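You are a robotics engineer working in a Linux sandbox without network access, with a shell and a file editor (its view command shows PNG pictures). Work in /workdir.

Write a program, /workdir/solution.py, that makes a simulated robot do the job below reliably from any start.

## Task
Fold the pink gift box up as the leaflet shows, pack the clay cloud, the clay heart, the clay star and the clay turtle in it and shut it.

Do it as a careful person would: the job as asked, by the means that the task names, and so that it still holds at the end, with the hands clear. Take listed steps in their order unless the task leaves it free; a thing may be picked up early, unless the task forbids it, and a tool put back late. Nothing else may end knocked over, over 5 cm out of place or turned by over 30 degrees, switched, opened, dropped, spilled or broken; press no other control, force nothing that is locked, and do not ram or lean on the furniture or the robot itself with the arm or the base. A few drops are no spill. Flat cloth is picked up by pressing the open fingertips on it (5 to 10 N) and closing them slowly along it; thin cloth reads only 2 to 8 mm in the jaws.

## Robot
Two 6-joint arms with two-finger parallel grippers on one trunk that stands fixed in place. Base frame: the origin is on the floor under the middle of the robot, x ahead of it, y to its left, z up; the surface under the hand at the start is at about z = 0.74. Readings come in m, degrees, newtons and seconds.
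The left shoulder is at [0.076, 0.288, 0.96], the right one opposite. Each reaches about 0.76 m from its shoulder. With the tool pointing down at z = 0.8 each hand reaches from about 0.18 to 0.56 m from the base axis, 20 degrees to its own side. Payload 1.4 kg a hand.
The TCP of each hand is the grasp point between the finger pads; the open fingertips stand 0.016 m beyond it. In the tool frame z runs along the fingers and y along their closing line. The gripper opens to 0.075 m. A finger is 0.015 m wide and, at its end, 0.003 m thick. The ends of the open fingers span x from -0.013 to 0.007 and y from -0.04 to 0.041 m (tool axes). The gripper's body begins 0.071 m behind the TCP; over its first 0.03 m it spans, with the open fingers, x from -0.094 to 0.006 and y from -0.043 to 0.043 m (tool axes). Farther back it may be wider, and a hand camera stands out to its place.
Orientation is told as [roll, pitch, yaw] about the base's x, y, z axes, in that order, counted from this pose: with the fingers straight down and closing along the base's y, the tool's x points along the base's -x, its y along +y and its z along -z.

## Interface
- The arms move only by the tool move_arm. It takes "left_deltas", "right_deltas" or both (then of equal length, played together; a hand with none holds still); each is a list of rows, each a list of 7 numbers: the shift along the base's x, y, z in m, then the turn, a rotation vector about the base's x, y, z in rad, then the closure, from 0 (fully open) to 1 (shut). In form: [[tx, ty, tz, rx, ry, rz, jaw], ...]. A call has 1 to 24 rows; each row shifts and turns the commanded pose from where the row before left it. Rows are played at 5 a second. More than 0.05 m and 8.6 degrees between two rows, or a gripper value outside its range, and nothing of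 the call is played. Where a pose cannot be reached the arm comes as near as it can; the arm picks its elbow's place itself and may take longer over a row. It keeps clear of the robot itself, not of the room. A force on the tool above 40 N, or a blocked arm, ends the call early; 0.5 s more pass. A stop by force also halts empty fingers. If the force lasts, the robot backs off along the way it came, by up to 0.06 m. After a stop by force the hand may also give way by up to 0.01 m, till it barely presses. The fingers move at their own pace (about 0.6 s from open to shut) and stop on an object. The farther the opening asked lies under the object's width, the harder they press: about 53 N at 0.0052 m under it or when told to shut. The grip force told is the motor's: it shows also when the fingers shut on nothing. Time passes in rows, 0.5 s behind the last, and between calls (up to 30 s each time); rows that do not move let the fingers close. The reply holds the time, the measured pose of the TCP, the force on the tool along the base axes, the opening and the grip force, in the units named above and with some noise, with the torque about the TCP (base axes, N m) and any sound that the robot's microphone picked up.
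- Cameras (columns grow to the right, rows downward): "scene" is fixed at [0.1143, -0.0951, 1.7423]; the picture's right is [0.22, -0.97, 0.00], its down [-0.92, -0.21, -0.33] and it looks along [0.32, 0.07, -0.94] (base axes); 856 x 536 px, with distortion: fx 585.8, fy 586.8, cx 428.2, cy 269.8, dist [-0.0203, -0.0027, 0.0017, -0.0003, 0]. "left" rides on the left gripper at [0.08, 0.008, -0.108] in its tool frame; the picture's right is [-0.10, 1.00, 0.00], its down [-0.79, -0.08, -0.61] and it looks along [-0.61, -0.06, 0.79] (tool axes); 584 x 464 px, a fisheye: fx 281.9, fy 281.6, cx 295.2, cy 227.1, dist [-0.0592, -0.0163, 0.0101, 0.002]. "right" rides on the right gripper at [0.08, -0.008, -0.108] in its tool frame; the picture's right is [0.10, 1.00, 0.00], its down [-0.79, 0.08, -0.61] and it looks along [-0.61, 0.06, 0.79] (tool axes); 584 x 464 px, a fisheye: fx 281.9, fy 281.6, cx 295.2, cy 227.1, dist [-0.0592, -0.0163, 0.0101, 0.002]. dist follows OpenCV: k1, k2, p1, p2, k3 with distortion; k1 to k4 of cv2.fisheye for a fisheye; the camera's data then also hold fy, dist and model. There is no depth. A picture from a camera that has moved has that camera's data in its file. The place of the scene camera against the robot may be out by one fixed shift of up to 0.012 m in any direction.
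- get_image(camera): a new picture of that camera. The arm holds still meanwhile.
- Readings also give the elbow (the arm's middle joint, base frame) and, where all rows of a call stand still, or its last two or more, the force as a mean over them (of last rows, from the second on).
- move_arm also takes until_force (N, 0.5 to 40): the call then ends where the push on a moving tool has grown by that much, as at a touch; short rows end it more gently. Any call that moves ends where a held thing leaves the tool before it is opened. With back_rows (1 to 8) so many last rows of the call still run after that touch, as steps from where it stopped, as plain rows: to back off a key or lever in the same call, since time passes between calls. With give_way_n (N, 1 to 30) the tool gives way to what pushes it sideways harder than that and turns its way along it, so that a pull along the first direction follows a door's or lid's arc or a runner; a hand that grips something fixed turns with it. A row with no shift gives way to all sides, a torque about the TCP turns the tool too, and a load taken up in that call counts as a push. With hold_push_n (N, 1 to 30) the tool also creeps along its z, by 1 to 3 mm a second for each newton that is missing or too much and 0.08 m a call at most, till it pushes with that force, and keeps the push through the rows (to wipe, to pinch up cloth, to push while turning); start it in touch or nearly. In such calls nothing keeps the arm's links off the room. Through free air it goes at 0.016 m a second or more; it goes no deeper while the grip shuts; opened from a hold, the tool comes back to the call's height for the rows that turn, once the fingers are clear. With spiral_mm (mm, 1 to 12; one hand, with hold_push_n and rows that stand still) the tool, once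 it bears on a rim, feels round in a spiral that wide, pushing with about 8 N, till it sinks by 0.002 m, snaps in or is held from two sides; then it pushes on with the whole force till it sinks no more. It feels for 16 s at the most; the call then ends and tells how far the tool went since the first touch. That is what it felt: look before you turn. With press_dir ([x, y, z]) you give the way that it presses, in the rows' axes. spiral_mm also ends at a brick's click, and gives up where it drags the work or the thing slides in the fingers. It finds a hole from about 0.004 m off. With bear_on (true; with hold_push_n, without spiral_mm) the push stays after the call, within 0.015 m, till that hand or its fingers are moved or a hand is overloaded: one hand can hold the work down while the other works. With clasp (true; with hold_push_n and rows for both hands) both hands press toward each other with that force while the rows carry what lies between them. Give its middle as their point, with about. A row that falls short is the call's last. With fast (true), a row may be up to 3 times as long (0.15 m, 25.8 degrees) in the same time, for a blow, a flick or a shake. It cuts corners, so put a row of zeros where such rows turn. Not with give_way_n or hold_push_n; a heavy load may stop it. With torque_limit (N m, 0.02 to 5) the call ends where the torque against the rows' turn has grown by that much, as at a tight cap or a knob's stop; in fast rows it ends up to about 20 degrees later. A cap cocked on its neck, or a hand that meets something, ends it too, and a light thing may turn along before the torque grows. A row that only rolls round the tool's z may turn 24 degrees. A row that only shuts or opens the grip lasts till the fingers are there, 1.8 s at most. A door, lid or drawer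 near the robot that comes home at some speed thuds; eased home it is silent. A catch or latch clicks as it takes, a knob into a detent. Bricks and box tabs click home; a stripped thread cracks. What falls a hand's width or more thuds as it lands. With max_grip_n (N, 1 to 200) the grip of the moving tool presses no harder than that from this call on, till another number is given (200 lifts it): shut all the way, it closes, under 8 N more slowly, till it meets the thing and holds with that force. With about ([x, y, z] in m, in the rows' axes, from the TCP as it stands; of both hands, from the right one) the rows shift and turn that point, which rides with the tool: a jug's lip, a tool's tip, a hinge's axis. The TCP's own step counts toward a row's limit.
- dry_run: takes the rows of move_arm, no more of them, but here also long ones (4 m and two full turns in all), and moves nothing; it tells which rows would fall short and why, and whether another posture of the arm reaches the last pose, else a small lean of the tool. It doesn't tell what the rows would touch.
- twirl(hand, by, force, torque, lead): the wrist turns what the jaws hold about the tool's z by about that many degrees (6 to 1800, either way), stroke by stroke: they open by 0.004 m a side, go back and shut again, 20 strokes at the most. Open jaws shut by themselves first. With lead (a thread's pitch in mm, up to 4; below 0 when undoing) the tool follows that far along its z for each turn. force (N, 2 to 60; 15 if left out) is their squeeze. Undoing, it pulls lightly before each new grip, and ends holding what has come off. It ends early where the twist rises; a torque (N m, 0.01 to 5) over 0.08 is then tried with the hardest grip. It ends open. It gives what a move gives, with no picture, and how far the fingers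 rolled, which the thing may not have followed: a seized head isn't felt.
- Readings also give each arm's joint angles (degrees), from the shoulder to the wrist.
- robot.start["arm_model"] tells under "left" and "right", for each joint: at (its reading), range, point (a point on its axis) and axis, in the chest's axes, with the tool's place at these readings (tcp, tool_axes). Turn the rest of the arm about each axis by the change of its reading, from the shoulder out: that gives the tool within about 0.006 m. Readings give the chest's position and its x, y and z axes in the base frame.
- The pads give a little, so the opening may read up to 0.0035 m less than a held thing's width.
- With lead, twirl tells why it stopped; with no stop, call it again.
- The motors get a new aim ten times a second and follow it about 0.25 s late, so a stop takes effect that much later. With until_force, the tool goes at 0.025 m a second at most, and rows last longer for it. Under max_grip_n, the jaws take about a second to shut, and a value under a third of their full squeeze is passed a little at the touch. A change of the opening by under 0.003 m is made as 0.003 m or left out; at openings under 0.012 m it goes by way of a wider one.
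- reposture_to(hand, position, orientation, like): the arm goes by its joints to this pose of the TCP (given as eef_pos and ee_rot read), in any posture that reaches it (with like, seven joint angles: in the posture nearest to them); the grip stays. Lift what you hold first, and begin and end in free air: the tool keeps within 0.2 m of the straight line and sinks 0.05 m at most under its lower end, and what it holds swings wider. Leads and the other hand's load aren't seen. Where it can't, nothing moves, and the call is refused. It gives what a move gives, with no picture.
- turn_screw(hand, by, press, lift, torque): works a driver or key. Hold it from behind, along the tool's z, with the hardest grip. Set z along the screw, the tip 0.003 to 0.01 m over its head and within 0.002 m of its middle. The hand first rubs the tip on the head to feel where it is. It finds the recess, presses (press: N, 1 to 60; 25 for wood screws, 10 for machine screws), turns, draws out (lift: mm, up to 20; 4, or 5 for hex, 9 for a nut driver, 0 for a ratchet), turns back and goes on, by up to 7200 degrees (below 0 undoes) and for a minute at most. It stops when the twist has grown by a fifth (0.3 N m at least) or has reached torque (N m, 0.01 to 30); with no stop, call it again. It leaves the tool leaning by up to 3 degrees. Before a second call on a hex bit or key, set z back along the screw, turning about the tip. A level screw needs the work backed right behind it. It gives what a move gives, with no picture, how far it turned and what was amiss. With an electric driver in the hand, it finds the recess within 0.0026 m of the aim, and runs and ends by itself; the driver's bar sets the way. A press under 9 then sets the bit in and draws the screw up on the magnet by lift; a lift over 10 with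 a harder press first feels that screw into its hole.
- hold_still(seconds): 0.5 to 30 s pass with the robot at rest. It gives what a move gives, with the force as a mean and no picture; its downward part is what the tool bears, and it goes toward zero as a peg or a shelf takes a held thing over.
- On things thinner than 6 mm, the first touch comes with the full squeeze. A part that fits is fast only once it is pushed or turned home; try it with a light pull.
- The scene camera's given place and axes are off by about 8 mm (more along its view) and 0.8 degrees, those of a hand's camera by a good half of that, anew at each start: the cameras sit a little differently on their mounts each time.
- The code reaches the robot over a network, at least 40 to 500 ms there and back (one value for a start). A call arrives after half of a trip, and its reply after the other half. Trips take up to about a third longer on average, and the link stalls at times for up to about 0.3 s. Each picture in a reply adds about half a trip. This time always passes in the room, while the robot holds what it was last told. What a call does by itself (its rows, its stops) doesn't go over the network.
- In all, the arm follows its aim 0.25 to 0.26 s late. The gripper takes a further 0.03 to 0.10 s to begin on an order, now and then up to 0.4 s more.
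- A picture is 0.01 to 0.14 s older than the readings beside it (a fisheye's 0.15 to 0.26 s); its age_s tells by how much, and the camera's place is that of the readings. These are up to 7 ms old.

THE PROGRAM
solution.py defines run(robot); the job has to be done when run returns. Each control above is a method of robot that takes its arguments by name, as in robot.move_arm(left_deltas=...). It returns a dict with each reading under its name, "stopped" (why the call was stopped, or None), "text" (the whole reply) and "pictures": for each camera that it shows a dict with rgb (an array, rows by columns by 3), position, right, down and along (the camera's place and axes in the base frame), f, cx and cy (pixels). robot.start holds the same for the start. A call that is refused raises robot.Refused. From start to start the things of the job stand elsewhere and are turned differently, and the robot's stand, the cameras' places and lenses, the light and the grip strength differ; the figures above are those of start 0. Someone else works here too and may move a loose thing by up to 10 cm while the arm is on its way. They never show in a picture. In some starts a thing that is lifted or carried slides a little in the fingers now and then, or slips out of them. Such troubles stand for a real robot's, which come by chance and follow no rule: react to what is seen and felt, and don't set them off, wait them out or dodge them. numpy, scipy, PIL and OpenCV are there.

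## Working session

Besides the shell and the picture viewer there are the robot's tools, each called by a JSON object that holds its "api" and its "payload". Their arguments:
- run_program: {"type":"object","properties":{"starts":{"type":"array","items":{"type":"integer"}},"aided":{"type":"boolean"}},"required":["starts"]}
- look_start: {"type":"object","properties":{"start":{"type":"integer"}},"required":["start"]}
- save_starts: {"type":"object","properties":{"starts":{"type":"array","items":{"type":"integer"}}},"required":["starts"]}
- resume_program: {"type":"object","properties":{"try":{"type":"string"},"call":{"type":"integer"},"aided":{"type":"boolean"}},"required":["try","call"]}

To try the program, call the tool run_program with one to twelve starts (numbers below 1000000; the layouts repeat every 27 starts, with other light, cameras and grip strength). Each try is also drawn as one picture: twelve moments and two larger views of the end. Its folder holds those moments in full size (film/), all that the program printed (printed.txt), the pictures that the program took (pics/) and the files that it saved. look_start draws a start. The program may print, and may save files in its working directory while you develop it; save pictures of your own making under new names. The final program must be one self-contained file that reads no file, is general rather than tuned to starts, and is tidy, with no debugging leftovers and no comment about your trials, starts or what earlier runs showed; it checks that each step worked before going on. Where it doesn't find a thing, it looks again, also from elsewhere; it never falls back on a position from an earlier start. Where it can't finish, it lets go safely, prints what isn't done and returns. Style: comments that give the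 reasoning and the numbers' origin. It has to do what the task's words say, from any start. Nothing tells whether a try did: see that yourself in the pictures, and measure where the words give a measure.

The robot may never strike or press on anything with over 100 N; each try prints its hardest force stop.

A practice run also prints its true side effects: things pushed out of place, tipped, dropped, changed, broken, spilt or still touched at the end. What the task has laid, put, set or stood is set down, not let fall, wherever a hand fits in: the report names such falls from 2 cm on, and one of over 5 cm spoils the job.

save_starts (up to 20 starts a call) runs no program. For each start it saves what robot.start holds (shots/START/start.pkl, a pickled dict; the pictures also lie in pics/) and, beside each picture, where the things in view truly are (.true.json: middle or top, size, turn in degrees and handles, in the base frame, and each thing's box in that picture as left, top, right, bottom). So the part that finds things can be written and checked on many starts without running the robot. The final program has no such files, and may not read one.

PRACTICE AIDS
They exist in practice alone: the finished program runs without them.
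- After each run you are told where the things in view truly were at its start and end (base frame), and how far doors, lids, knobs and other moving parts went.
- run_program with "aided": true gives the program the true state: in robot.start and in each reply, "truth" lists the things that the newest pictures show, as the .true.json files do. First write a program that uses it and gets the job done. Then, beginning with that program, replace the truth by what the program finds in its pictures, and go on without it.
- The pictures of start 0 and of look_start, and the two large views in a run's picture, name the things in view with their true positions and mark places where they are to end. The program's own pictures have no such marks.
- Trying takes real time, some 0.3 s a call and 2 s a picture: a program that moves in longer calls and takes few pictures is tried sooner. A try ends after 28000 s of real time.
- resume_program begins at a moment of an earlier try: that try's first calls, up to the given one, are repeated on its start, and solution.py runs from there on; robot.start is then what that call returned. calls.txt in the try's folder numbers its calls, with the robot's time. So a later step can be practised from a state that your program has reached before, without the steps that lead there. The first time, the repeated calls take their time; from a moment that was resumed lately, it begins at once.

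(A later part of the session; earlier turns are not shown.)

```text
Trouble in packing the star: the star is not in the left hand
The box is folded, packed and shut.

start 204: the program ran to its end; ended at 1564 s after 688 calls; force stops 0; side effects: none; picture: runs/078_start204/film.png
truly, at the start (base frame, m): pink gift box middle [0.391, -0.077, 0.741], turned -80.0 degrees; clay cloud middle [0.441, 0.287, 0.749], turned 59.0 degrees; pink gift box inside top [0.393, -0.077, 0.743], turned -80.0 degrees; clay heart middle [0.538, 0.203, 0.749], turned -160.0 degrees; clay star middle [0.724, -0.168, 0.749], turned -41.0 degrees; clay turtle middle [0.531, -0.236, 0.749], turned -69.0 degrees; pink gift box left side middle [0.373, 0.024, 0.741], turned to -0.0 degrees (shut 90.0, open 0.0); pink gift box left front ear middle [0.268, 0.005, 0.741], turned to -0.0 degrees (shut 90.0, open 0.0); pink gift box left back ear middle [0.478, 0.042, 0.741], turned to 0.0 degrees (shut 90.0, open 0.0); pink gift box front wall middle [0.286, -0.096, 0.741], turned to -0.0 degrees (shut 90.0, open 0.0); pink gift box wall top middle [0.257, -0.101, 0.741], turned to -0.0 degrees (shut 90.0, open 0.0); pink gift box inner wall middle [0.229, -0.106, 0.741], turned to 0.0 degrees (shut 90.0, open 0.0); pink gift box back wall middle [0.497, -0.058, 0.741], turned to -0.0 degrees (shut 90.0, open 0.0); pink gift box left lid wing middle [0.584, 0.051, 0.741], turned to 0.0 degrees (shut 90.0, open 0.0); pink gift box right side middle [0.409, -0.177, 0.741], turned to -0.0 degrees (shut 90.0, open 0.0); pink gift box right front ear middle [0.304, -0.196, 0.741], turned to -0.0 degrees (shut 90.0, open 0.0)
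truly, at the end (base frame, m): pink gift box wall top middle [0.365, -0.147, 0.793], turned to 86.7 degrees (shut 90.0, open 0.0); pink gift box front wall middle [0.364, -0.15, 0.767], turned to 89.4 degrees (shut 90.0, open 0.0); pink gift box inner wall middle [0.365, -0.143, 0.768], turned to 92.4 degrees (shut 90.0, open 0.0); pink gift box lid flap middle [0.366, -0.138, 0.77], turned to 86.8 degrees (shut 90.0, open 0.0); pink gift box left side middle [0.3, -0.058, 0.767], turned to 89.6 degrees (shut 90.0, open 0.0); pink gift box left lid wing middle [0.306, -0.054, 0.772], turned to 92.0 degrees (shut 90.0, open 0.0); pink gift box lid middle [0.377, -0.062, 0.792], turned to 92.9 degrees (shut 90.0, open 0.0); pink gift box left back ear middle [0.34, 0.016, 0.767], turned to 89.4 degrees (shut 90.0, open 0.0); pink gift box right side middle [0.452, -0.08, 0.767], turned to 89.6 degrees (shut 90.0, open 0.0); pink gift box back wall middle [0.388, 0.013, 0.767], turned to 87.5 degrees (shut 90.0, open 0.0)
truly, parts that move: pink gift box left side turns from 90 (shut) to 0 (open) degrees: -0 at the start, -0 to 147.6 on the way, 89.6 at the end; pink gift box left front ear turns from 90 (shut) to 0 (open) degrees: -0 at the start, -26.3 to 141.5 on the way, 89.6 at the end; pink gift box left back ear turns from 90 (shut) to 0 (open) degrees: 0 at the start, -26.7 to 151.1 on the way, 89.4 at the end; pink gift box front wall turns from 90 (shut) to 0 (open) degrees: -0 at the start, -2.4 to 90.9 on the way, 89.4 at the end; pink gift box wall top turns from 90 (shut) to 0 (open) degrees: -0 at the start, -0.1 to 96.8 on the way, 86.7 at the end; pink gift box inner wall turns from 90 (shut) to 0 (open) degrees: 0 at the start, -0.2 to 106.6 on the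 way, 92.4 at the end; pink gift box back wall turns from 90 (shut) to 0 (open) degrees: -0 at the start, -0 to 90.5 on the way, 87.5 at the end; pink gift box left lid wing turns from 90 (shut) to 0 (open) degrees: 0 at the start, 0 to 156.1 on the way, 92 at the end
Trouble in putting the star aside: stopped in row 4 (right hand): the held thing left the tool; the commanded pose is now the measured one
The box is folded, packed and shut.

start 205: the program ran to its end; ended at 1743 s after 681 calls; force stops 0; side effects: none; picture: runs/078_start205/film.png
truly, at the start (base frame, m): pink gift box middle [0.425, -0.007, 0.741], turned -93.0 degrees; clay cloud middle [0.34, 0.222, 0.749], turned -35.0 degrees; pink gift box inside top [0.427, -0.007, 0.743], turned -93.0 degrees; clay heart middle [0.467, 0.324, 0.749], turned -115.0 degrees; clay star middle [0.381, -0.269, 0.749], turned -31.0 degrees; clay turtle middle [0.458, -0.196, 0.749], turned -45.0 degrees; pink gift box left front ear middle [0.323, 0.101, 0.741], turned to -0.0 degrees (shut 90.0, open 0.0); pink gift box left side middle [0.431, 0.095, 0.741], turned to -0.0 degrees (shut 90.0, open 0.0); pink gift box front wall middle [0.318, -0.001, 0.741], turned to -0.0 degrees (shut 90.0, open 0.0); pink gift box wall top middle [0.289, 0.001, 0.741], turned to -0.0 degrees (shut 90.0, open 0.0); pink gift box inner wall middle [0.261, 0.002, 0.741], turned to 0.0 degrees (shut 90.0, open 0.0); pink gift box left back ear middle [0.537, 0.089, 0.741], turned to 0.0 degrees (shut 90.0, open 0.0); pink gift box back wall middle [0.532, -0.013, 0.741], turned to -0.0 degrees (shut 90.0, open 0.0); pink gift box right front ear middle [0.312, -0.103, 0.741], turned to -0.0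 degrees (shut 90.0, open 0.0); pink gift box right side middle [0.419, -0.109, 0.741], turned to -0.0 degrees (shut 90.0, open 0.0); pink gift box left lid wing middle [0.642, 0.073, 0.741], turned to 0.0 degrees (shut 90.0, open 0.0)
truly, at the end (base frame, m): pink gift box inside top [0.413, -0.048, 0.743], turned -8.0 degrees; pink gift box wall top middle [0.402, -0.127, 0.793], turned to 89.2 degrees (shut 90.0, open 0.0); pink gift box front wall middle [0.402, -0.13, 0.767], turned to 89.4 degrees (shut 90.0, open 0.0); pink gift box inner wall middle [0.403, -0.123, 0.767], turned to 90.0 degrees (shut 90.0, open 0.0); pink gift box lid flap middle [0.403, -0.12, 0.765], turned to 87.3 degrees (shut 90.0, open 0.0); pink gift box left side middle [0.337, -0.039, 0.767], turned to 89.5 degrees (shut 90.0, open 0.0); pink gift box left lid wing middle [0.343, -0.037, 0.769], turned to 92.4 degrees (shut 90.0, open 0.0); pink gift box lid middle [0.414, -0.044, 0.789], turned to 92.8 degrees (shut 90.0, open 0.0); pink gift box left back ear middle [0.376, 0.035, 0.767], turned to 89.6 degrees (shut 90.0, open 0.0); pink gift box back wall middle [0.424, 0.032, 0.767], turned to 89.7 degrees (shut 90.0, open 0.0); pink gift box right side middle [0.489, -0.06, 0.767], turned to 90.4 degrees (shut 90.0, open 0.0)
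truly, parts that move: pink gift box left front ear turns from 90 (shut) to 0 (open) degrees: -0 at the start, -29.4 to 141.2 on the way, 89.6 at the end; pink gift box left side turns from 90 (shut) to 0 (open) degrees: -0 at the start, -0.2 to 148.9 on the way, 89.5 at the end; pink gift box front wall turns from 90 (shut) to 0 (open) degrees: -0 at the start, -5.5 to 91.3 on the way, 89.4 at the end; pink gift box wall top turns from 90 (shut) to 0 (open) degrees: -0 at the start, -0 to 97.5 on the way, 89.2 at the end; pink gift box inner wall turns from 90 (shut) to 0 (open) degrees: 0 at the start, 0 to 109.4 on the way, 90 at the end; pink gift box left back ear turns from 90 (shut) to 0 (open) degrees: 0 at the start, -29.9 to 150.6 on the way, 89.6 at the end; pink gift box back wall turns from 90 (shut) to 0 (open) degrees: -0 at the start, -0 to 90.5 on the way, 89.7 at the end; pink gift box right front ear turns from 90 (shut) to 0 (open) degrees: -0 at the start, -22.3 to 140.9 on the way, 89.6 at the end
Trouble in putting the star aside: stopped in row 3 (right hand): the held thing left the tool; the commanded pose is now the measured one
The box is folded, packed and shut.

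start 206: the program ran to its end; ended at 1610 s after 746 calls; force stops 0; side effects: none; picture: runs/078_start206/film.png
truly, at the start (base frame, m): pink gift box middle [0.313, -0.11, 0.741], turned -106.0 degrees; clay cloud middle [0.481, 0.097, 0.749], turned -7.0 degrees; pink gift box inside top [0.315, -0.11, 0.743], turned -106.0 degrees; clay heart middle [0.399, 0.048, 0.749], turned -7.0 degrees; clay star middle [0.595, -0.299, 0.749], turned 74.0 degrees; clay turtle middle [0.248, -0.301, 0.749], turned -80.0 degrees; pink gift box left front ear middle [0.238, 0.018, 0.741], turned to -0.0 degrees (shut 90.0, open 0.0); pink gift box left side middle [0.341, -0.012, 0.741], turned to -0.0 degrees (shut 90.0, open 0.0); pink gift box right back ear middle [0.388, -0.237, 0.741], turned to 0.0 degrees (shut 90.0, open 0.0); pink gift box right lid wing middle [0.492, -0.257, 0.741], turned to 0.0 degrees (shut 90.0, open 0.0); pink gift box front wall middle [0.21, -0.08, 0.741], turned to -0.0 degrees (shut 90.0, open 0.0); pink gift box wall top middle [0.182, -0.072, 0.741], turned to -0.0 degrees (shut 90.0, open 0.0); pink gift box right side middle [0.285, -0.208, 0.741], turned to -0.0 degrees (shut 90.0, open 0.0); pink gift box inner wall middle [0.155, -0.064, 0.741], turned to 0.0 degrees (shut 90.0, open 0.0); pink gift box left back ear middle [0.444, -0.041, 0.741], turned to 0.0 degrees (shut 90.0, open 0.0); pink gift box back wall middle [0.416, -0.139, 0.741], turned to -0.0 degrees (shut 90.0, open 0.0)
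truly, at the end (base frame, m): pink gift box wall top middle [0.423, -0.119, 0.793], turned to 86.2 degrees (shut 90.0, open 0.0); pink gift box front wall middle [0.423, -0.122, 0.767], turned to 89.4 degrees (shut 90.0, open 0.0); pink gift box inner wall middle [0.423, -0.115, 0.768], turned to 92.9 degrees (shut 90.0, open 0.0); pink gift box lid flap middle [0.423, -0.11, 0.772], turned to 87.3 degrees (shut 90.0, open 0.0); pink gift box left side middle [0.35, -0.037, 0.767], turned to 89.5 degrees (shut 90.0, open 0.0); pink gift box left lid wing middle [0.355, -0.033, 0.773], turned to 92.4 degrees (shut 90.0, open 0.0); pink gift box left back ear middle [0.381, 0.04, 0.767], turned to 89.4 degrees (shut 90.0, open 0.0); pink gift box lid middle [0.426, -0.033, 0.793], turned to 92.4 degrees (shut 90.0, open 0.0); pink gift box back wall middle [0.43, 0.043, 0.767], turned to 87.5 degrees (shut 90.0, open 0.0); pink gift box right side middle [0.503, -0.043, 0.767], turned to 89.9 degrees (shut 90.0, open 0.0)
truly, parts that move: pink gift box left front ear turns from 90 (shut) to 0 (open) degrees: -0 at the start, -18.9 to 142.2 on the way, 89.6 at the end; pink gift box left side turns from 90 (shut) to 0 (open) degrees: -0 at the start, -0 to 144.8 on the way, 89.5 at the end; pink gift box right back ear turns from 90 (shut) to 0 (open) degrees: 0 at the start, -23.2 to 152.1 on the way, 89.5 at the end; pink gift box right lid wing turns from 90 (shut) to 0 (open) degrees: 0 at the start, 0 to 156.7 on the way, 92.7 at the end; pink gift box front wall turns from 90 (shut) to 0 (open) degrees: -0 at the start, -4.1 to 91 on the way, 89.4 at the end; pink gift box wall top turns from 90 (shut) to 0 (open) degrees: -0 at the start, -0 to 97.2 on the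 way, 86.2 at the end; pink gift box right side turns from 90 (shut) to 0 (open) degrees: -0 at the start, -0.3 to 146.4 on the way, 89.9 at the end; pink gift box inner wall turns from 90 (shut) to 0 (open) degrees: 0 at the start, 0 to 107.7 on the way, 92.9 at the end
Trouble in putting the star aside: the star is not in the right hand
The box is folded, packed and shut.

start 207: the program ran to its end; ended at 1511 s after 741 calls; force stops 0; side effects: none; picture: runs/078_start207/film.png
truly, at the start (base frame, m): pink gift box middle [0.363, -0.071, 0.741], turned -89.0 degrees; clay cloud middle [0.473, 0.233, 0.749], turned -168.0 degrees; pink gift box inside top [0.364, -0.071, 0.743], turned -89.0 degrees; clay heart middle [0.348, 0.13, 0.749], turned 173.0 degrees; clay star middle [0.62, -0.231, 0.749], turned -148.0 degrees; clay turtle middle [0.556, -0.3, 0.749], turned 151.0 degrees; pink gift box left side middle [0.361, 0.031, 0.741], turned to -0.0 degrees (shut 90.0, open 0.0); pink gift box left front ear middle [0.253, 0.029, 0.741], turned to -0.0 degrees (shut 90.0, open 0.0); pink gift box left back ear middle [0.468, 0.033, 0.741], turned to 0.0 degrees (shut 90.0, open 0.0); pink gift box front wall middle [0.256, -0.073, 0.741], turned to -0.0 degrees (shut 90.0, open 0.0); pink gift box wall top middle [0.227, -0.073, 0.741], turned to -0.0 degrees (shut 90.0, open 0.0); pink gift box inner wall middle [0.198, -0.074, 0.741], turned to 0.0 degrees (shut 90.0, open 0.0); pink gift box back wall middle [0.47, -0.069, 0.741], turned to -0.0 degrees (shut 90.0, open 0.0); pink gift box left lid wing middle [0.573, 0.025, 0.741], turned to 0.0 degrees (shut 90.0, open 0.0); pink gift box right front ear middle [0.257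, -0.175, 0.741], turned to -0.0 degrees (shut 90.0, open 0.0); pink gift box right side middle [0.365, -0.173, 0.741], turned to -0.0 degrees (shut 90.0, open 0.0)
truly, at the end (base frame, m): pink gift box wall top middle [0.391, -0.146, 0.793], turned to 83.2 degrees (shut 90.0, open 0.0); pink gift box front wall middle [0.39, -0.149, 0.767], turned to 89.5 degrees (shut 90.0, open 0.0); pink gift box inner wall middle [0.392, -0.142, 0.768], turned to 95.9 degrees (shut 90.0, open 0.0); pink gift box lid flap middle [0.393, -0.138, 0.767], turned to 85.9 degrees (shut 90.0, open 0.0); pink gift box left side middle [0.332, -0.053, 0.767], turned to 89.9 degrees (shut 90.0, open 0.0); pink gift box left lid wing middle [0.338, -0.05, 0.771], turned to 91.7 degrees (shut 90.0, open 0.0); pink gift box lid middle [0.408, -0.062, 0.79], turned to 93.9 degrees (shut 90.0, open 0.0); pink gift box right side middle [0.482, -0.085, 0.767], turned to 90.4 degrees (shut 90.0, open 0.0); pink gift box left back ear middle [0.376, 0.018, 0.767], turned to 89.5 degrees (shut 90.0, open 0.0); pink gift box back wall middle [0.424, 0.012, 0.767], turned to 87.6 degrees (shut 90.0, open 0.0)
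truly, parts that move: pink gift box left side turns from 90 (shut) to 0 (open) degrees: -0 at the start, -0 to 140.1 on the way, 89.9 at the end; pink gift box left front ear turns from 90 (shut) to 0 (open) degrees: -0 at the start, -11.5 to 141.2 on the way, 89.6 at the end; pink gift box left back ear turns from 90 (shut) to 0 (open) degrees: 0 at the start, -11.5 to 150.9 on the way, 89.5 at the end; pink gift box front wall turns from 90 (shut) to 0 (open) degrees: -0 at the start, -1.3 to 92.6 on the way, 89.5 at the end; pink gift box wall top turns from 90 (shut) to 0 (open) degrees: -0 at the start, -0 to 96.9 on the way, 83.2 at the end; pink gift box inner wall turns from 90 (shut) to 0 (open) degrees: 0 at the start, -0.6 to 110.3 on the way, 95.9 at the end; pink gift box back wall turns from 90 (shut) to 0 (open) degrees: -0 at the start, -1.9 to 90.5 on the way, 87.6 at the end; pink gift box left lid wing turns from 90 (shut) to 0 (open) degrees: 0 at the start, 0 to 155.4 on the way, 91.7 at the end
Trouble in putting the star aside: stopped in row 6 (right hand): the held thing left the tool; the commanded pose is now the measured one
The box is folded, packed and shut.

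start 208: the program ran to its end; ended at 1419 s after 657 calls; force stops 0; side effects: none; picture: runs/078_start208/film.png
truly, at the start (base frame, m): pink gift box middle [0.35, 0.018, 0.741], turned -93.0 degrees; clay cloud middle [0.424, 0.207, 0.749], turned -146.0 degrees; pink gift box inside top [0.352, 0.018, 0.743], turned -93.0 degrees; clay heart middle [0.338, 0.32, 0.749], turned 172.0 degrees; clay star middle [0.479, -0.173, 0.749], turned -18.0 degrees; clay turtle middle [0.369, -0.171, 0.749], turned 141.0 degrees; pink gift box left side middle [0.356, 0.12, 0.741], turned to -0.0 degrees (shut 90.0, open 0.0); pink gift box left front ear middle [0.249, 0.126, 0.741], turned to -0.0 degrees (shut 90.0, open 0.0); pink gift box front wall middle [0.243, 0.025, 0.741], turned to -0.0 degrees (shut 90.0, open 0.0); pink gift box wall top middle [0.214, 0.026, 0.741], turned to -0.0 degrees (shut 90.0, open 0.0); pink gift box left back ear middle [0.462, 0.114, 0.741], turned to 0.0 degrees (shut 90.0, open 0.0); pink gift box inner wall middle [0.185, 0.028, 0.741], turned to 0.0 degrees (shut 90.0, open 0.0); pink gift box back wall middle [0.457, 0.012, 0.741], turned to -0.0 degrees (shut 90.0, open 0.0); pink gift box right side middle [0.344, -0.084, 0.741], turned to -0.0 degrees (shut 90.0, open 0.0); pink gift box right front ear middle [0.237, -0.077, 0.741], turned to -0.0 degrees (shut 90.0, open 0.0); pink gift box left lid wing middle [0.567, 0.097, 0.741], turned to 0.0 degrees (shut 90.0, open 0.0)
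truly, at the end (base frame, m): pink gift box wall top middle [0.446, -0.104, 0.793], turned to 85.0 degrees (shut 90.0, open 0.0); pink gift box front wall middle [0.446, -0.107, 0.767], turned to 89.5 degrees (shut 90.0, open 0.0); pink gift box inner wall middle [0.446, -0.1, 0.768], turned to 94.2 degrees (shut 90.0, open 0.0); pink gift box left back ear middle [0.41, 0.056, 0.767], turned to 89.4 degrees (shut 90.0, open 0.0); pink gift box lid flap middle [0.447, -0.095, 0.77], turned to 86.6 degrees (shut 90.0, open 0.0); pink gift box back wall middle [0.458, 0.057, 0.767], turned to 87.6 degrees (shut 90.0, open 0.0); pink gift box left side middle [0.375, -0.02, 0.767], turned to 89.6 degrees (shut 90.0, open 0.0); pink gift box left lid wing middle [0.381, -0.016, 0.772], turned to 92.4 degrees (shut 90.0, open 0.0); pink gift box lid middle [0.452, -0.018, 0.792], turned to 93.1 degrees (shut 90.0, open 0.0); box leaflet middle [0.662, 0.368, 0.873], turned -84.0 degrees
truly, parts that move: pink gift box left side turns from 90 (shut) to 0 (open) degrees: -0 at the start, -0.4 to 148.2 on the way, 89.6 at the end; pink gift box left front ear turns from 90 (shut) to 0 (open) degrees: -0 at the start, -27.7 to 142.1 on the way, 89.6 at the end; pink gift box front wall turns from 90 (shut) to 0 (open) degrees: -0 at the start, -4.4 to 92 on the way, 89.5 at the end; pink gift box wall top turns from 90 (shut) to 0 (open) degrees: -0 at the start, -0 to 97.6 on the way, 85 at the end; pink gift box left back ear turns from 90 (shut) to 0 (open) degrees: 0 at the start, -27.8 to 150.6 on the way, 89.4 at the end; pink gift box inner wall turns from 90 (shut) to 0 (open) degrees: 0 at the start, 0 to 111.5 on the way, 94.2 at the end; pink gift box back wall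 turns from 90 (shut) to 0 (open) degrees: -0 at the start, -1.4 to 90.5 on the way, 87.6 at the end; pink gift box right side turns from 90 (shut) to 0 (open) degrees: -0 at the start, -0 to 146.2 on the way, 89.8 at the end
The box is folded, packed and shut.

start 209: the program ran to its end; ended at 1581 s after 715 calls; force stops 0; side effects: none; picture: runs/078_start209/film.png
truly, at the start (base frame, m): pink gift box middle [0.406, -0.016, 0.741], turned -108.0 degrees; clay cloud middle [0.451, 0.248, 0.749], turned -105.0 degrees; pink gift box inside top [0.407, -0.017, 0.743], turned -108.0 degrees; clay heart middle [0.33, 0.183, 0.749], turned 16.0 degrees; clay star middle [0.488, -0.203, 0.749], turned -5.0 degrees; clay turtle middle [0.764, -0.178, 0.749], turned -144.0 degrees; pink gift box left front ear middle [0.334, 0.114, 0.741], turned to -0.0 degrees (shut 90.0, open 0.0); pink gift box left side middle [0.437, 0.081, 0.741], turned to -0.0 degrees (shut 90.0, open 0.0); pink gift box front wall middle [0.304, 0.016, 0.741], turned to -0.0 degrees (shut 90.0, open 0.0); pink gift box wall top middle [0.276, 0.025, 0.741], turned to -0.0 degrees (shut 90.0, open 0.0); pink gift box inner wall middle [0.249, 0.034, 0.741], turned to 0.0 degrees (shut 90.0, open 0.0); pink gift box left back ear middle [0.539, 0.048, 0.741], turned to 0.0 degrees (shut 90.0, open 0.0); pink gift box right front ear middle [0.272, -0.081, 0.741], turned to -0.0 degrees (shut 90.0, open 0.0); pink gift box back wall middle [0.508, -0.049, 0.741], turned to -0.0 degrees (shut 90.0, open 0.0); pink gift box right side middle [0.375, -0.114, 0.741], turned to -0.0 degrees (shut 90.0, open 0.0); pink gift box left lid wing middle [0.636, 0.006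, 0.741], turned to 0.0 degrees (shut 90.0, open 0.0)
truly, at the end (base frame, m): pink gift box inside top [0.47, 0.033, 0.743], turned -6.0 degrees; pink gift box left back ear middle [0.431, 0.115, 0.767], turned to 89.6 degrees (shut 90.0, open 0.0); pink gift box back wall middle [0.479, 0.113, 0.767], turned to 89.5 degrees (shut 90.0, open 0.0); pink gift box left lid wing middle [0.4, 0.043, 0.769], turned to 92.5 degrees (shut 90.0, open 0.0); pink gift box left side middle [0.394, 0.04, 0.767], turned to 89.8 degrees (shut 90.0, open 0.0); pink gift box wall top middle [0.462, -0.046, 0.793], turned to 89.6 degrees (shut 90.0, open 0.0); pink gift box front wall middle [0.461, -0.05, 0.767], turned to 89.4 degrees (shut 90.0, open 0.0); pink gift box inner wall middle [0.462, -0.043, 0.767], turned to 89.6 degrees (shut 90.0, open 0.0); pink gift box lid middle [0.471, 0.037, 0.789], turned to 93.0 degrees (shut 90.0, open 0.0)
truly, parts that move: pink gift box left front ear turns from 90 (shut) to 0 (open) degrees: -0 at the start, -27.8 to 141.1 on the way, 89.6 at the end; pink gift box left side turns from 90 (shut) to 0 (open) degrees: -0 at the start, -0.1 to 148.5 on the way, 89.8 at the end; pink gift box front wall turns from 90 (shut) to 0 (open) degrees: -0 at the start, -3.7 to 92.8 on the way, 89.4 at the end; pink gift box wall top turns from 90 (shut) to 0 (open) degrees: -0 at the start, -0 to 98.2 on the way, 89.6 at the end; pink gift box inner wall turns from 90 (shut) to 0 (open) degrees: 0 at the start, 0 to 107.3 on the way, 89.6 at the end; pink gift box left back ear turns from 90 (shut) to 0 (open) degrees: 0 at the start, -28.2 to 151.6 on the way, 89.6 at the end; pink gift box right front ear turns from 90 (shut) to 0 (open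) degrees: -0 at the start, -12.9 to 141.4 on the way, 89.6 at the end; pink gift box back wall turns from 90 (shut) to 0 (open) degrees: -0 at the start, -0.1 to 90.5 on the way, 89.5 at the end
Trouble in putting the star aside: the star is not in the right hand
The box is folded, packed and shut.

start 210: the program ran to its end; ended at 1704 s after 716 calls; force stops 0; side effects: none; picture: runs/078_start210/film.png
truly, at the start (base frame, m): pink gift box middle [0.367, -0.116, 0.741], turned -82.0 degrees; clay cloud middle [0.311, 0.134, 0.749], turned 121.0 degrees; pink gift box inside top [0.369, -0.116, 0.743], turned -82.0 degrees; clay heart middle [0.462, 0.165, 0.749], turned -142.0 degrees; clay star middle [0.402, -0.269, 0.749], turned -61.0 degrees; clay turtle middle [0.553, -0.316, 0.749], turned 120.0 degrees; pink gift box left front ear middle [0.247, -0.029, 0.741], turned to -0.0 degrees (shut 90.0, open 0.0); pink gift box left side middle [0.353, -0.015, 0.741], turned to -0.0 degrees (shut 90.0, open 0.0); pink gift box front wall middle [0.261, -0.13, 0.741], turned to -0.0 degrees (shut 90.0, open 0.0); pink gift box wall top middle [0.232, -0.134, 0.741], turned to -0.0 degrees (shut 90.0, open 0.0); pink gift box right front ear middle [0.274, -0.231, 0.741], turned to -0.0 degrees (shut 90.0, open 0.0); pink gift box inner wall middle [0.204, -0.138, 0.741], turned to 0.0 degrees (shut 90.0, open 0.0); pink gift box right side middle [0.381, -0.217, 0.741], turned to -0.0 degrees (shut 90.0, open 0.0); pink gift box left back ear middle [0.459, 0.0, 0.741], turned to 0.0 degrees (shut 90.0, open 0.0); pink gift box back wall middle [0.473, -0.101, 0.741], turned to -0.0 degrees (shut 90.0, open 0.0); pink gift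 box right back ear middle [0.487, -0.202, 0.741], turned to 0.0 degrees (shut 90.0, open 0.0)
truly, at the end (base frame, m): pink gift box wall top middle [0.374, -0.139, 0.793], turned to 88.1 degrees (shut 90.0, open 0.0); pink gift box front wall middle [0.374, -0.143, 0.767], turned to 89.4 degrees (shut 90.0, open 0.0); pink gift box inner wall middle [0.375, -0.136, 0.768], turned to 91.1 degrees (shut 90.0, open 0.0); pink gift box left side middle [0.309, -0.051, 0.767], turned to 90.1 degrees (shut 90.0, open 0.0); pink gift box left lid wing middle [0.315, -0.047, 0.769], turned to 91.8 degrees (shut 90.0, open 0.0); pink gift box lid middle [0.386, -0.055, 0.789], turned to 94.8 degrees (shut 90.0, open 0.0); pink gift box right side middle [0.46, -0.072, 0.767], turned to 90.7 degrees (shut 90.0, open 0.0); pink gift box left back ear middle [0.348, 0.023, 0.767], turned to 89.5 degrees (shut 90.0, open 0.0); pink gift box back wall middle [0.396, 0.02, 0.767], turned to 87.7 degrees (shut 90.0, open 0.0); box leaflet middle [0.641, 0.277, 0.873], turned -97.0 degrees
truly, parts that move: pink gift box left front ear turns from 90 (shut) to 0 (open) degrees: -0 at the start, -27.9 to 142.2 on the way, 89.6 at the end; pink gift box left side turns from 90 (shut) to 0 (open) degrees: -0 at the start, -0 to 146.8 on the way, 90.1 at the end; pink gift box front wall turns from 90 (shut) to 0 (open) degrees: -0 at the start, -8.6 to 91.8 on the way, 89.4 at the end; pink gift box wall top turns from 90 (shut) to 0 (open) degrees: -0 at the start, -0 to 97 on the way, 88.1 at the end; pink gift box right front ear turns from 90 (shut) to 0 (open) degrees: -0 at the start, -18.6 to 142.5 on the way, 89.6 at the end; pink gift box inner wall turns from 90 (shut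) to 0 (open) degrees: 0 at the start, -0.6 to 106.6 on the way, 91.1 at the end; pink gift box right side turns from 90 (shut) to 0 (open) degrees: -0 at the start, -0.1 to 144.8 on the way, 90.7 at the end; pink gift box left back ear turns from 90 (shut) to 0 (open) degrees: 0 at the start, -27.9 to 150.3 on the way, 89.5 at the end
The box is folded, packed and shut.

start 211: the program ran to its end; ended at 1568 s after 684 calls; force stops 1, the hardest at 40 N; side effects: none; picture: runs/078_start211/film.png
truly, at the start (base frame, m): pink gift box middle [0.452, -0.051, 0.741], turned -117.0 degrees; clay cloud middle [0.514, 0.162, 0.749], turned -30.0 degrees; pink gift box inside top [0.453, -0.051, 0.743], turned -117.0 degrees; clay heart middle [0.502, 0.307, 0.749], turned -28.0 degrees; clay star middle [0.645, -0.326, 0.749], turned 1.0 degrees; clay turtle middle [0.478, -0.332, 0.749], turned -115.0 degrees; pink gift box left front ear middle [0.402, 0.089, 0.741], turned to -0.0 degrees (shut 90.0, open 0.0); pink gift box inner wall middle [0.305, 0.024, 0.741], turned to 0.0 degrees (shut 90.0, open 0.0); pink gift box wall top middle [0.33, 0.011, 0.741], turned to -0.0 degrees (shut 90.0, open 0.0); pink gift box front wall middle [0.356, -0.002, 0.741], turned to -0.0 degrees (shut 90.0, open 0.0); pink gift box left side middle [0.498, 0.041, 0.741], turned to -0.0 degrees (shut 90.0, open 0.0); pink gift box right front ear middle [0.31, -0.093, 0.741], turned to -0.0 degrees (shut 90.0, open 0.0); pink gift box right side middle [0.406, -0.142, 0.741], turned to -0.0 degrees (shut 90.0, open 0.0); pink gift box left back ear middle [0.593, -0.008, 0.741], turned to 0.0 degrees (shut 90.0, open 0.0); pink gift box back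 wall middle [0.548, -0.099, 0.741], turned to -0.0 degrees (shut 90.0, open 0.0); pink gift box right back ear middle [0.501, -0.19, 0.741], turned to 0.0 degrees (shut 90.0, open 0.0)
truly, at the end (base frame, m): pink gift box wall top middle [0.397, -0.137, 0.793], turned to 85.7 degrees (shut 90.0, open 0.0); pink gift box front wall middle [0.397, -0.14, 0.767], turned to 89.5 degrees (shut 90.0, open 0.0); pink gift box inner wall middle [0.398, -0.133, 0.768], turned to 93.5 degrees (shut 90.0, open 0.0); pink gift box lid flap middle [0.398, -0.129, 0.769], turned to 86.4 degrees (shut 90.0, open 0.0); pink gift box left side middle [0.332, -0.049, 0.767], turned to 89.6 degrees (shut 90.0, open 0.0); pink gift box left lid wing middle [0.338, -0.045, 0.772], turned to 91.5 degrees (shut 90.0, open 0.0); pink gift box lid middle [0.409, -0.052, 0.791], turned to 93.4 degrees (shut 90.0, open 0.0); pink gift box left back ear middle [0.371, 0.025, 0.767], turned to 89.4 degrees (shut 90.0, open 0.0); pink gift box back wall middle [0.42, 0.022, 0.767], turned to 87.6 degrees (shut 90.0, open 0.0); pink gift box right side middle [0.484, -0.07, 0.767], turned to 89.6 degrees (shut 90.0, open 0.0)
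truly, parts that move: pink gift box left front ear turns from 90 (shut) to 0 (open) degrees: -0 at the start, -24.8 to 142.2 on the way, 89.6 at the end; pink gift box inner wall turns from 90 (shut) to 0 (open) degrees: 0 at the start, 0 to 110.6 on the way, 93.5 at the end; pink gift box wall top turns from 90 (shut) to 0 (open) degrees: -0 at the start, -0 to 96.5 on the way, 85.7 at the end; pink gift box front wall turns from 90 (shut) to 0 (open) degrees: -0 at the start, -2.6 to 91 on the way, 89.5 at the end; pink gift box left side turns from 90 (shut) to 0 (open) degrees: -0 at the start, -0 to 147.1 on the way, 89.6 at the end; pink gift box right front ear turns from 90 (shut) to 0 (open) degrees: -0 at the start, -23 to 141.5 on the way, 89.6 at the end; pink gift box right side turns from 90 (shut) to 0 (open) degrees: -0 at the start, -0.9 to 146.5 on the way, 89.6 at the end; pink gift box left back ear turns from 90 (shut) to 0 (open) degrees: 0 at the start, -25.1 to 151.2 on the way, 89.4 at the end
Trouble in packing the star: stopped in row 3 (left hand): the held thing left the tool; the commanded pose is now the measured one
The box is folded, packed and shut.

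start 212: the program ran to its end; ended at 1736 s after 752 calls; force stops 1, the hardest at 40 N; side effects: none; picture: runs/078_start212/film.png
truly, at the start (base frame, m): pink gift box middle [0.342, -0.066, 0.741], turned -100.0 degrees; clay cloud middle [0.328, 0.141, 0.749], turned -33.0 degrees; pink gift box inside top [0.344, -0.066, 0.743], turned -100.0 degrees; clay heart middle [0.494, 0.191, 0.749], turned -65.0 degrees; clay star middle [0.444, -0.276, 0.749], turned 81.0 degrees; clay turtle middle [0.697, -0.238, 0.749], turned -87.0 degrees; pink gift box left front ear middle [0.255, 0.053, 0.741], turned to -0.0 degrees (shut 90.0, open 0.0); pink gift box left side middle [0.36, 0.035, 0.741], turned to -0.0 degrees (shut 90.0, open 0.0); pink gift box front wall middle [0.237, -0.047, 0.741], turned to -0.0 degrees (shut 90.0, open 0.0); pink gift box wall top middle [0.208, -0.042, 0.741], turned to -0.0 degrees (shut 90.0, open 0.0); pink gift box inner wall middle [0.18, -0.037, 0.741], turned to 0.0 degrees (shut 90.0, open 0.0); pink gift box left back ear middle [0.465, 0.015, 0.741], turned to 0.0 degrees (shut 90.0, open 0.0); pink gift box right front ear middle [0.218, -0.147, 0.741], turned to -0.0 degrees (shut 90.0, open 0.0); pink gift box back wall middle [0.448, -0.085, 0.741], turned to -0.0 degrees (shut 90.0, open 0.0); pink gift box right side middle [0.324, -0.167, 0.741], turned to -0.0 degrees (shut 90.0, open 0.0); pink gift box left lid wing middle [0.568, -0.014, 0.741], turned to 0.0 degrees (shut 90.0, open 0.0)
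truly, at the end (base frame, m): pink gift box middle [0.414, 0.04, 0.741], turned 12.0 degrees; pink gift box inside top [0.413, 0.042, 0.743], turned 12.0 degrees; pink gift box back wall middle [0.397, 0.121, 0.767], turned to 88.6 degrees (shut 90.0, open 0.0); pink gift box lid middle [0.412, 0.046, 0.789], turned to 93.8 degrees (shut 90.0, open 0.0); pink gift box left lid wing middle [0.343, 0.03, 0.769], turned to 93.0 degrees (shut 90.0, open 0.0); pink gift box left side middle [0.339, 0.025, 0.767], turned to 90.1 degrees (shut 90.0, open 0.0); pink gift box wall top middle [0.429, -0.037, 0.793], turned to 86.4 degrees (shut 90.0, open 0.0); pink gift box front wall middle [0.43, -0.04, 0.767], turned to 89.5 degrees (shut 90.0, open 0.0); pink gift box inner wall middle [0.429, -0.033, 0.768], turned to 92.8 degrees (shut 90.0, open 0.0); pink gift box right side middle [0.489, 0.056, 0.767], turned to 89.6 degrees (shut 90.0, open 0.0); box leaflet middle [0.673, 0.317, 0.873], turned -84.0 degrees
truly, parts that move: pink gift box left front ear turns from 90 (shut) to 0 (open) degrees: -0 at the start, -13.2 to 140.5 on the way, 89.6 at the end; pink gift box left side turns from 90 (shut) to 0 (open) degrees: -0 at the start, -0 to 140.9 on the way, 90.1 at the end; pink gift box front wall turns from 90 (shut) to 0 (open) degrees: -0 at the start, -4.1 to 92 on the way, 89.5 at the end; pink gift box wall top turns from 90 (shut) to 0 (open) degrees: -0 at the start, -0 to 96.9 on the way, 86.4 at the end; pink gift box inner wall turns from 90 (shut) to 0 (open) degrees: 0 at the start, 0 to 108.2 on the way, 92.8 at the end; pink gift box left back ear turns from 90 (shut) to 0 (open) degrees: 0 at the start, -13.2 to 151.6 on the way, 89.5 at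 the end; pink gift box right front ear turns from 90 (shut) to 0 (open) degrees: -0 at the start, -27.8 to 139.4 on the way, 89.6 at the end; pink gift box back wall turns from 90 (shut) to 0 (open) degrees: -0 at the start, -1.3 to 90.5 on the way, 88.6 at the end
Trouble in putting the star aside: stopped in row 3 (right hand): the held thing left the tool; the commanded pose is now the measured one
Trouble in packing the star: the star is not in the left hand
Trouble in packing the star: the star is not in the left hand
The box is folded, packed and shut.
```

```bash
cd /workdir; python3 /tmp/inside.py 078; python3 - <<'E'
import glob,os,cv2,numpy as np
T=[]
for d in sorted(glob.glob('runs/078_start*')):
    f=sorted(glob.glob(d+'/film/*.png'))[-1]
    im=cv2.resize(cv2.imread(f),(400,250)); cv2.putText(im,d[-3:],(2,14),0,.5,(255,255,255),1); T.append(im)
cv2.imwrite('/tmp/ends.png',np.vstack([np.hstack(T[i:i+3]) for i in range(0,12,3)]))
E
```

```text
(no output)
```

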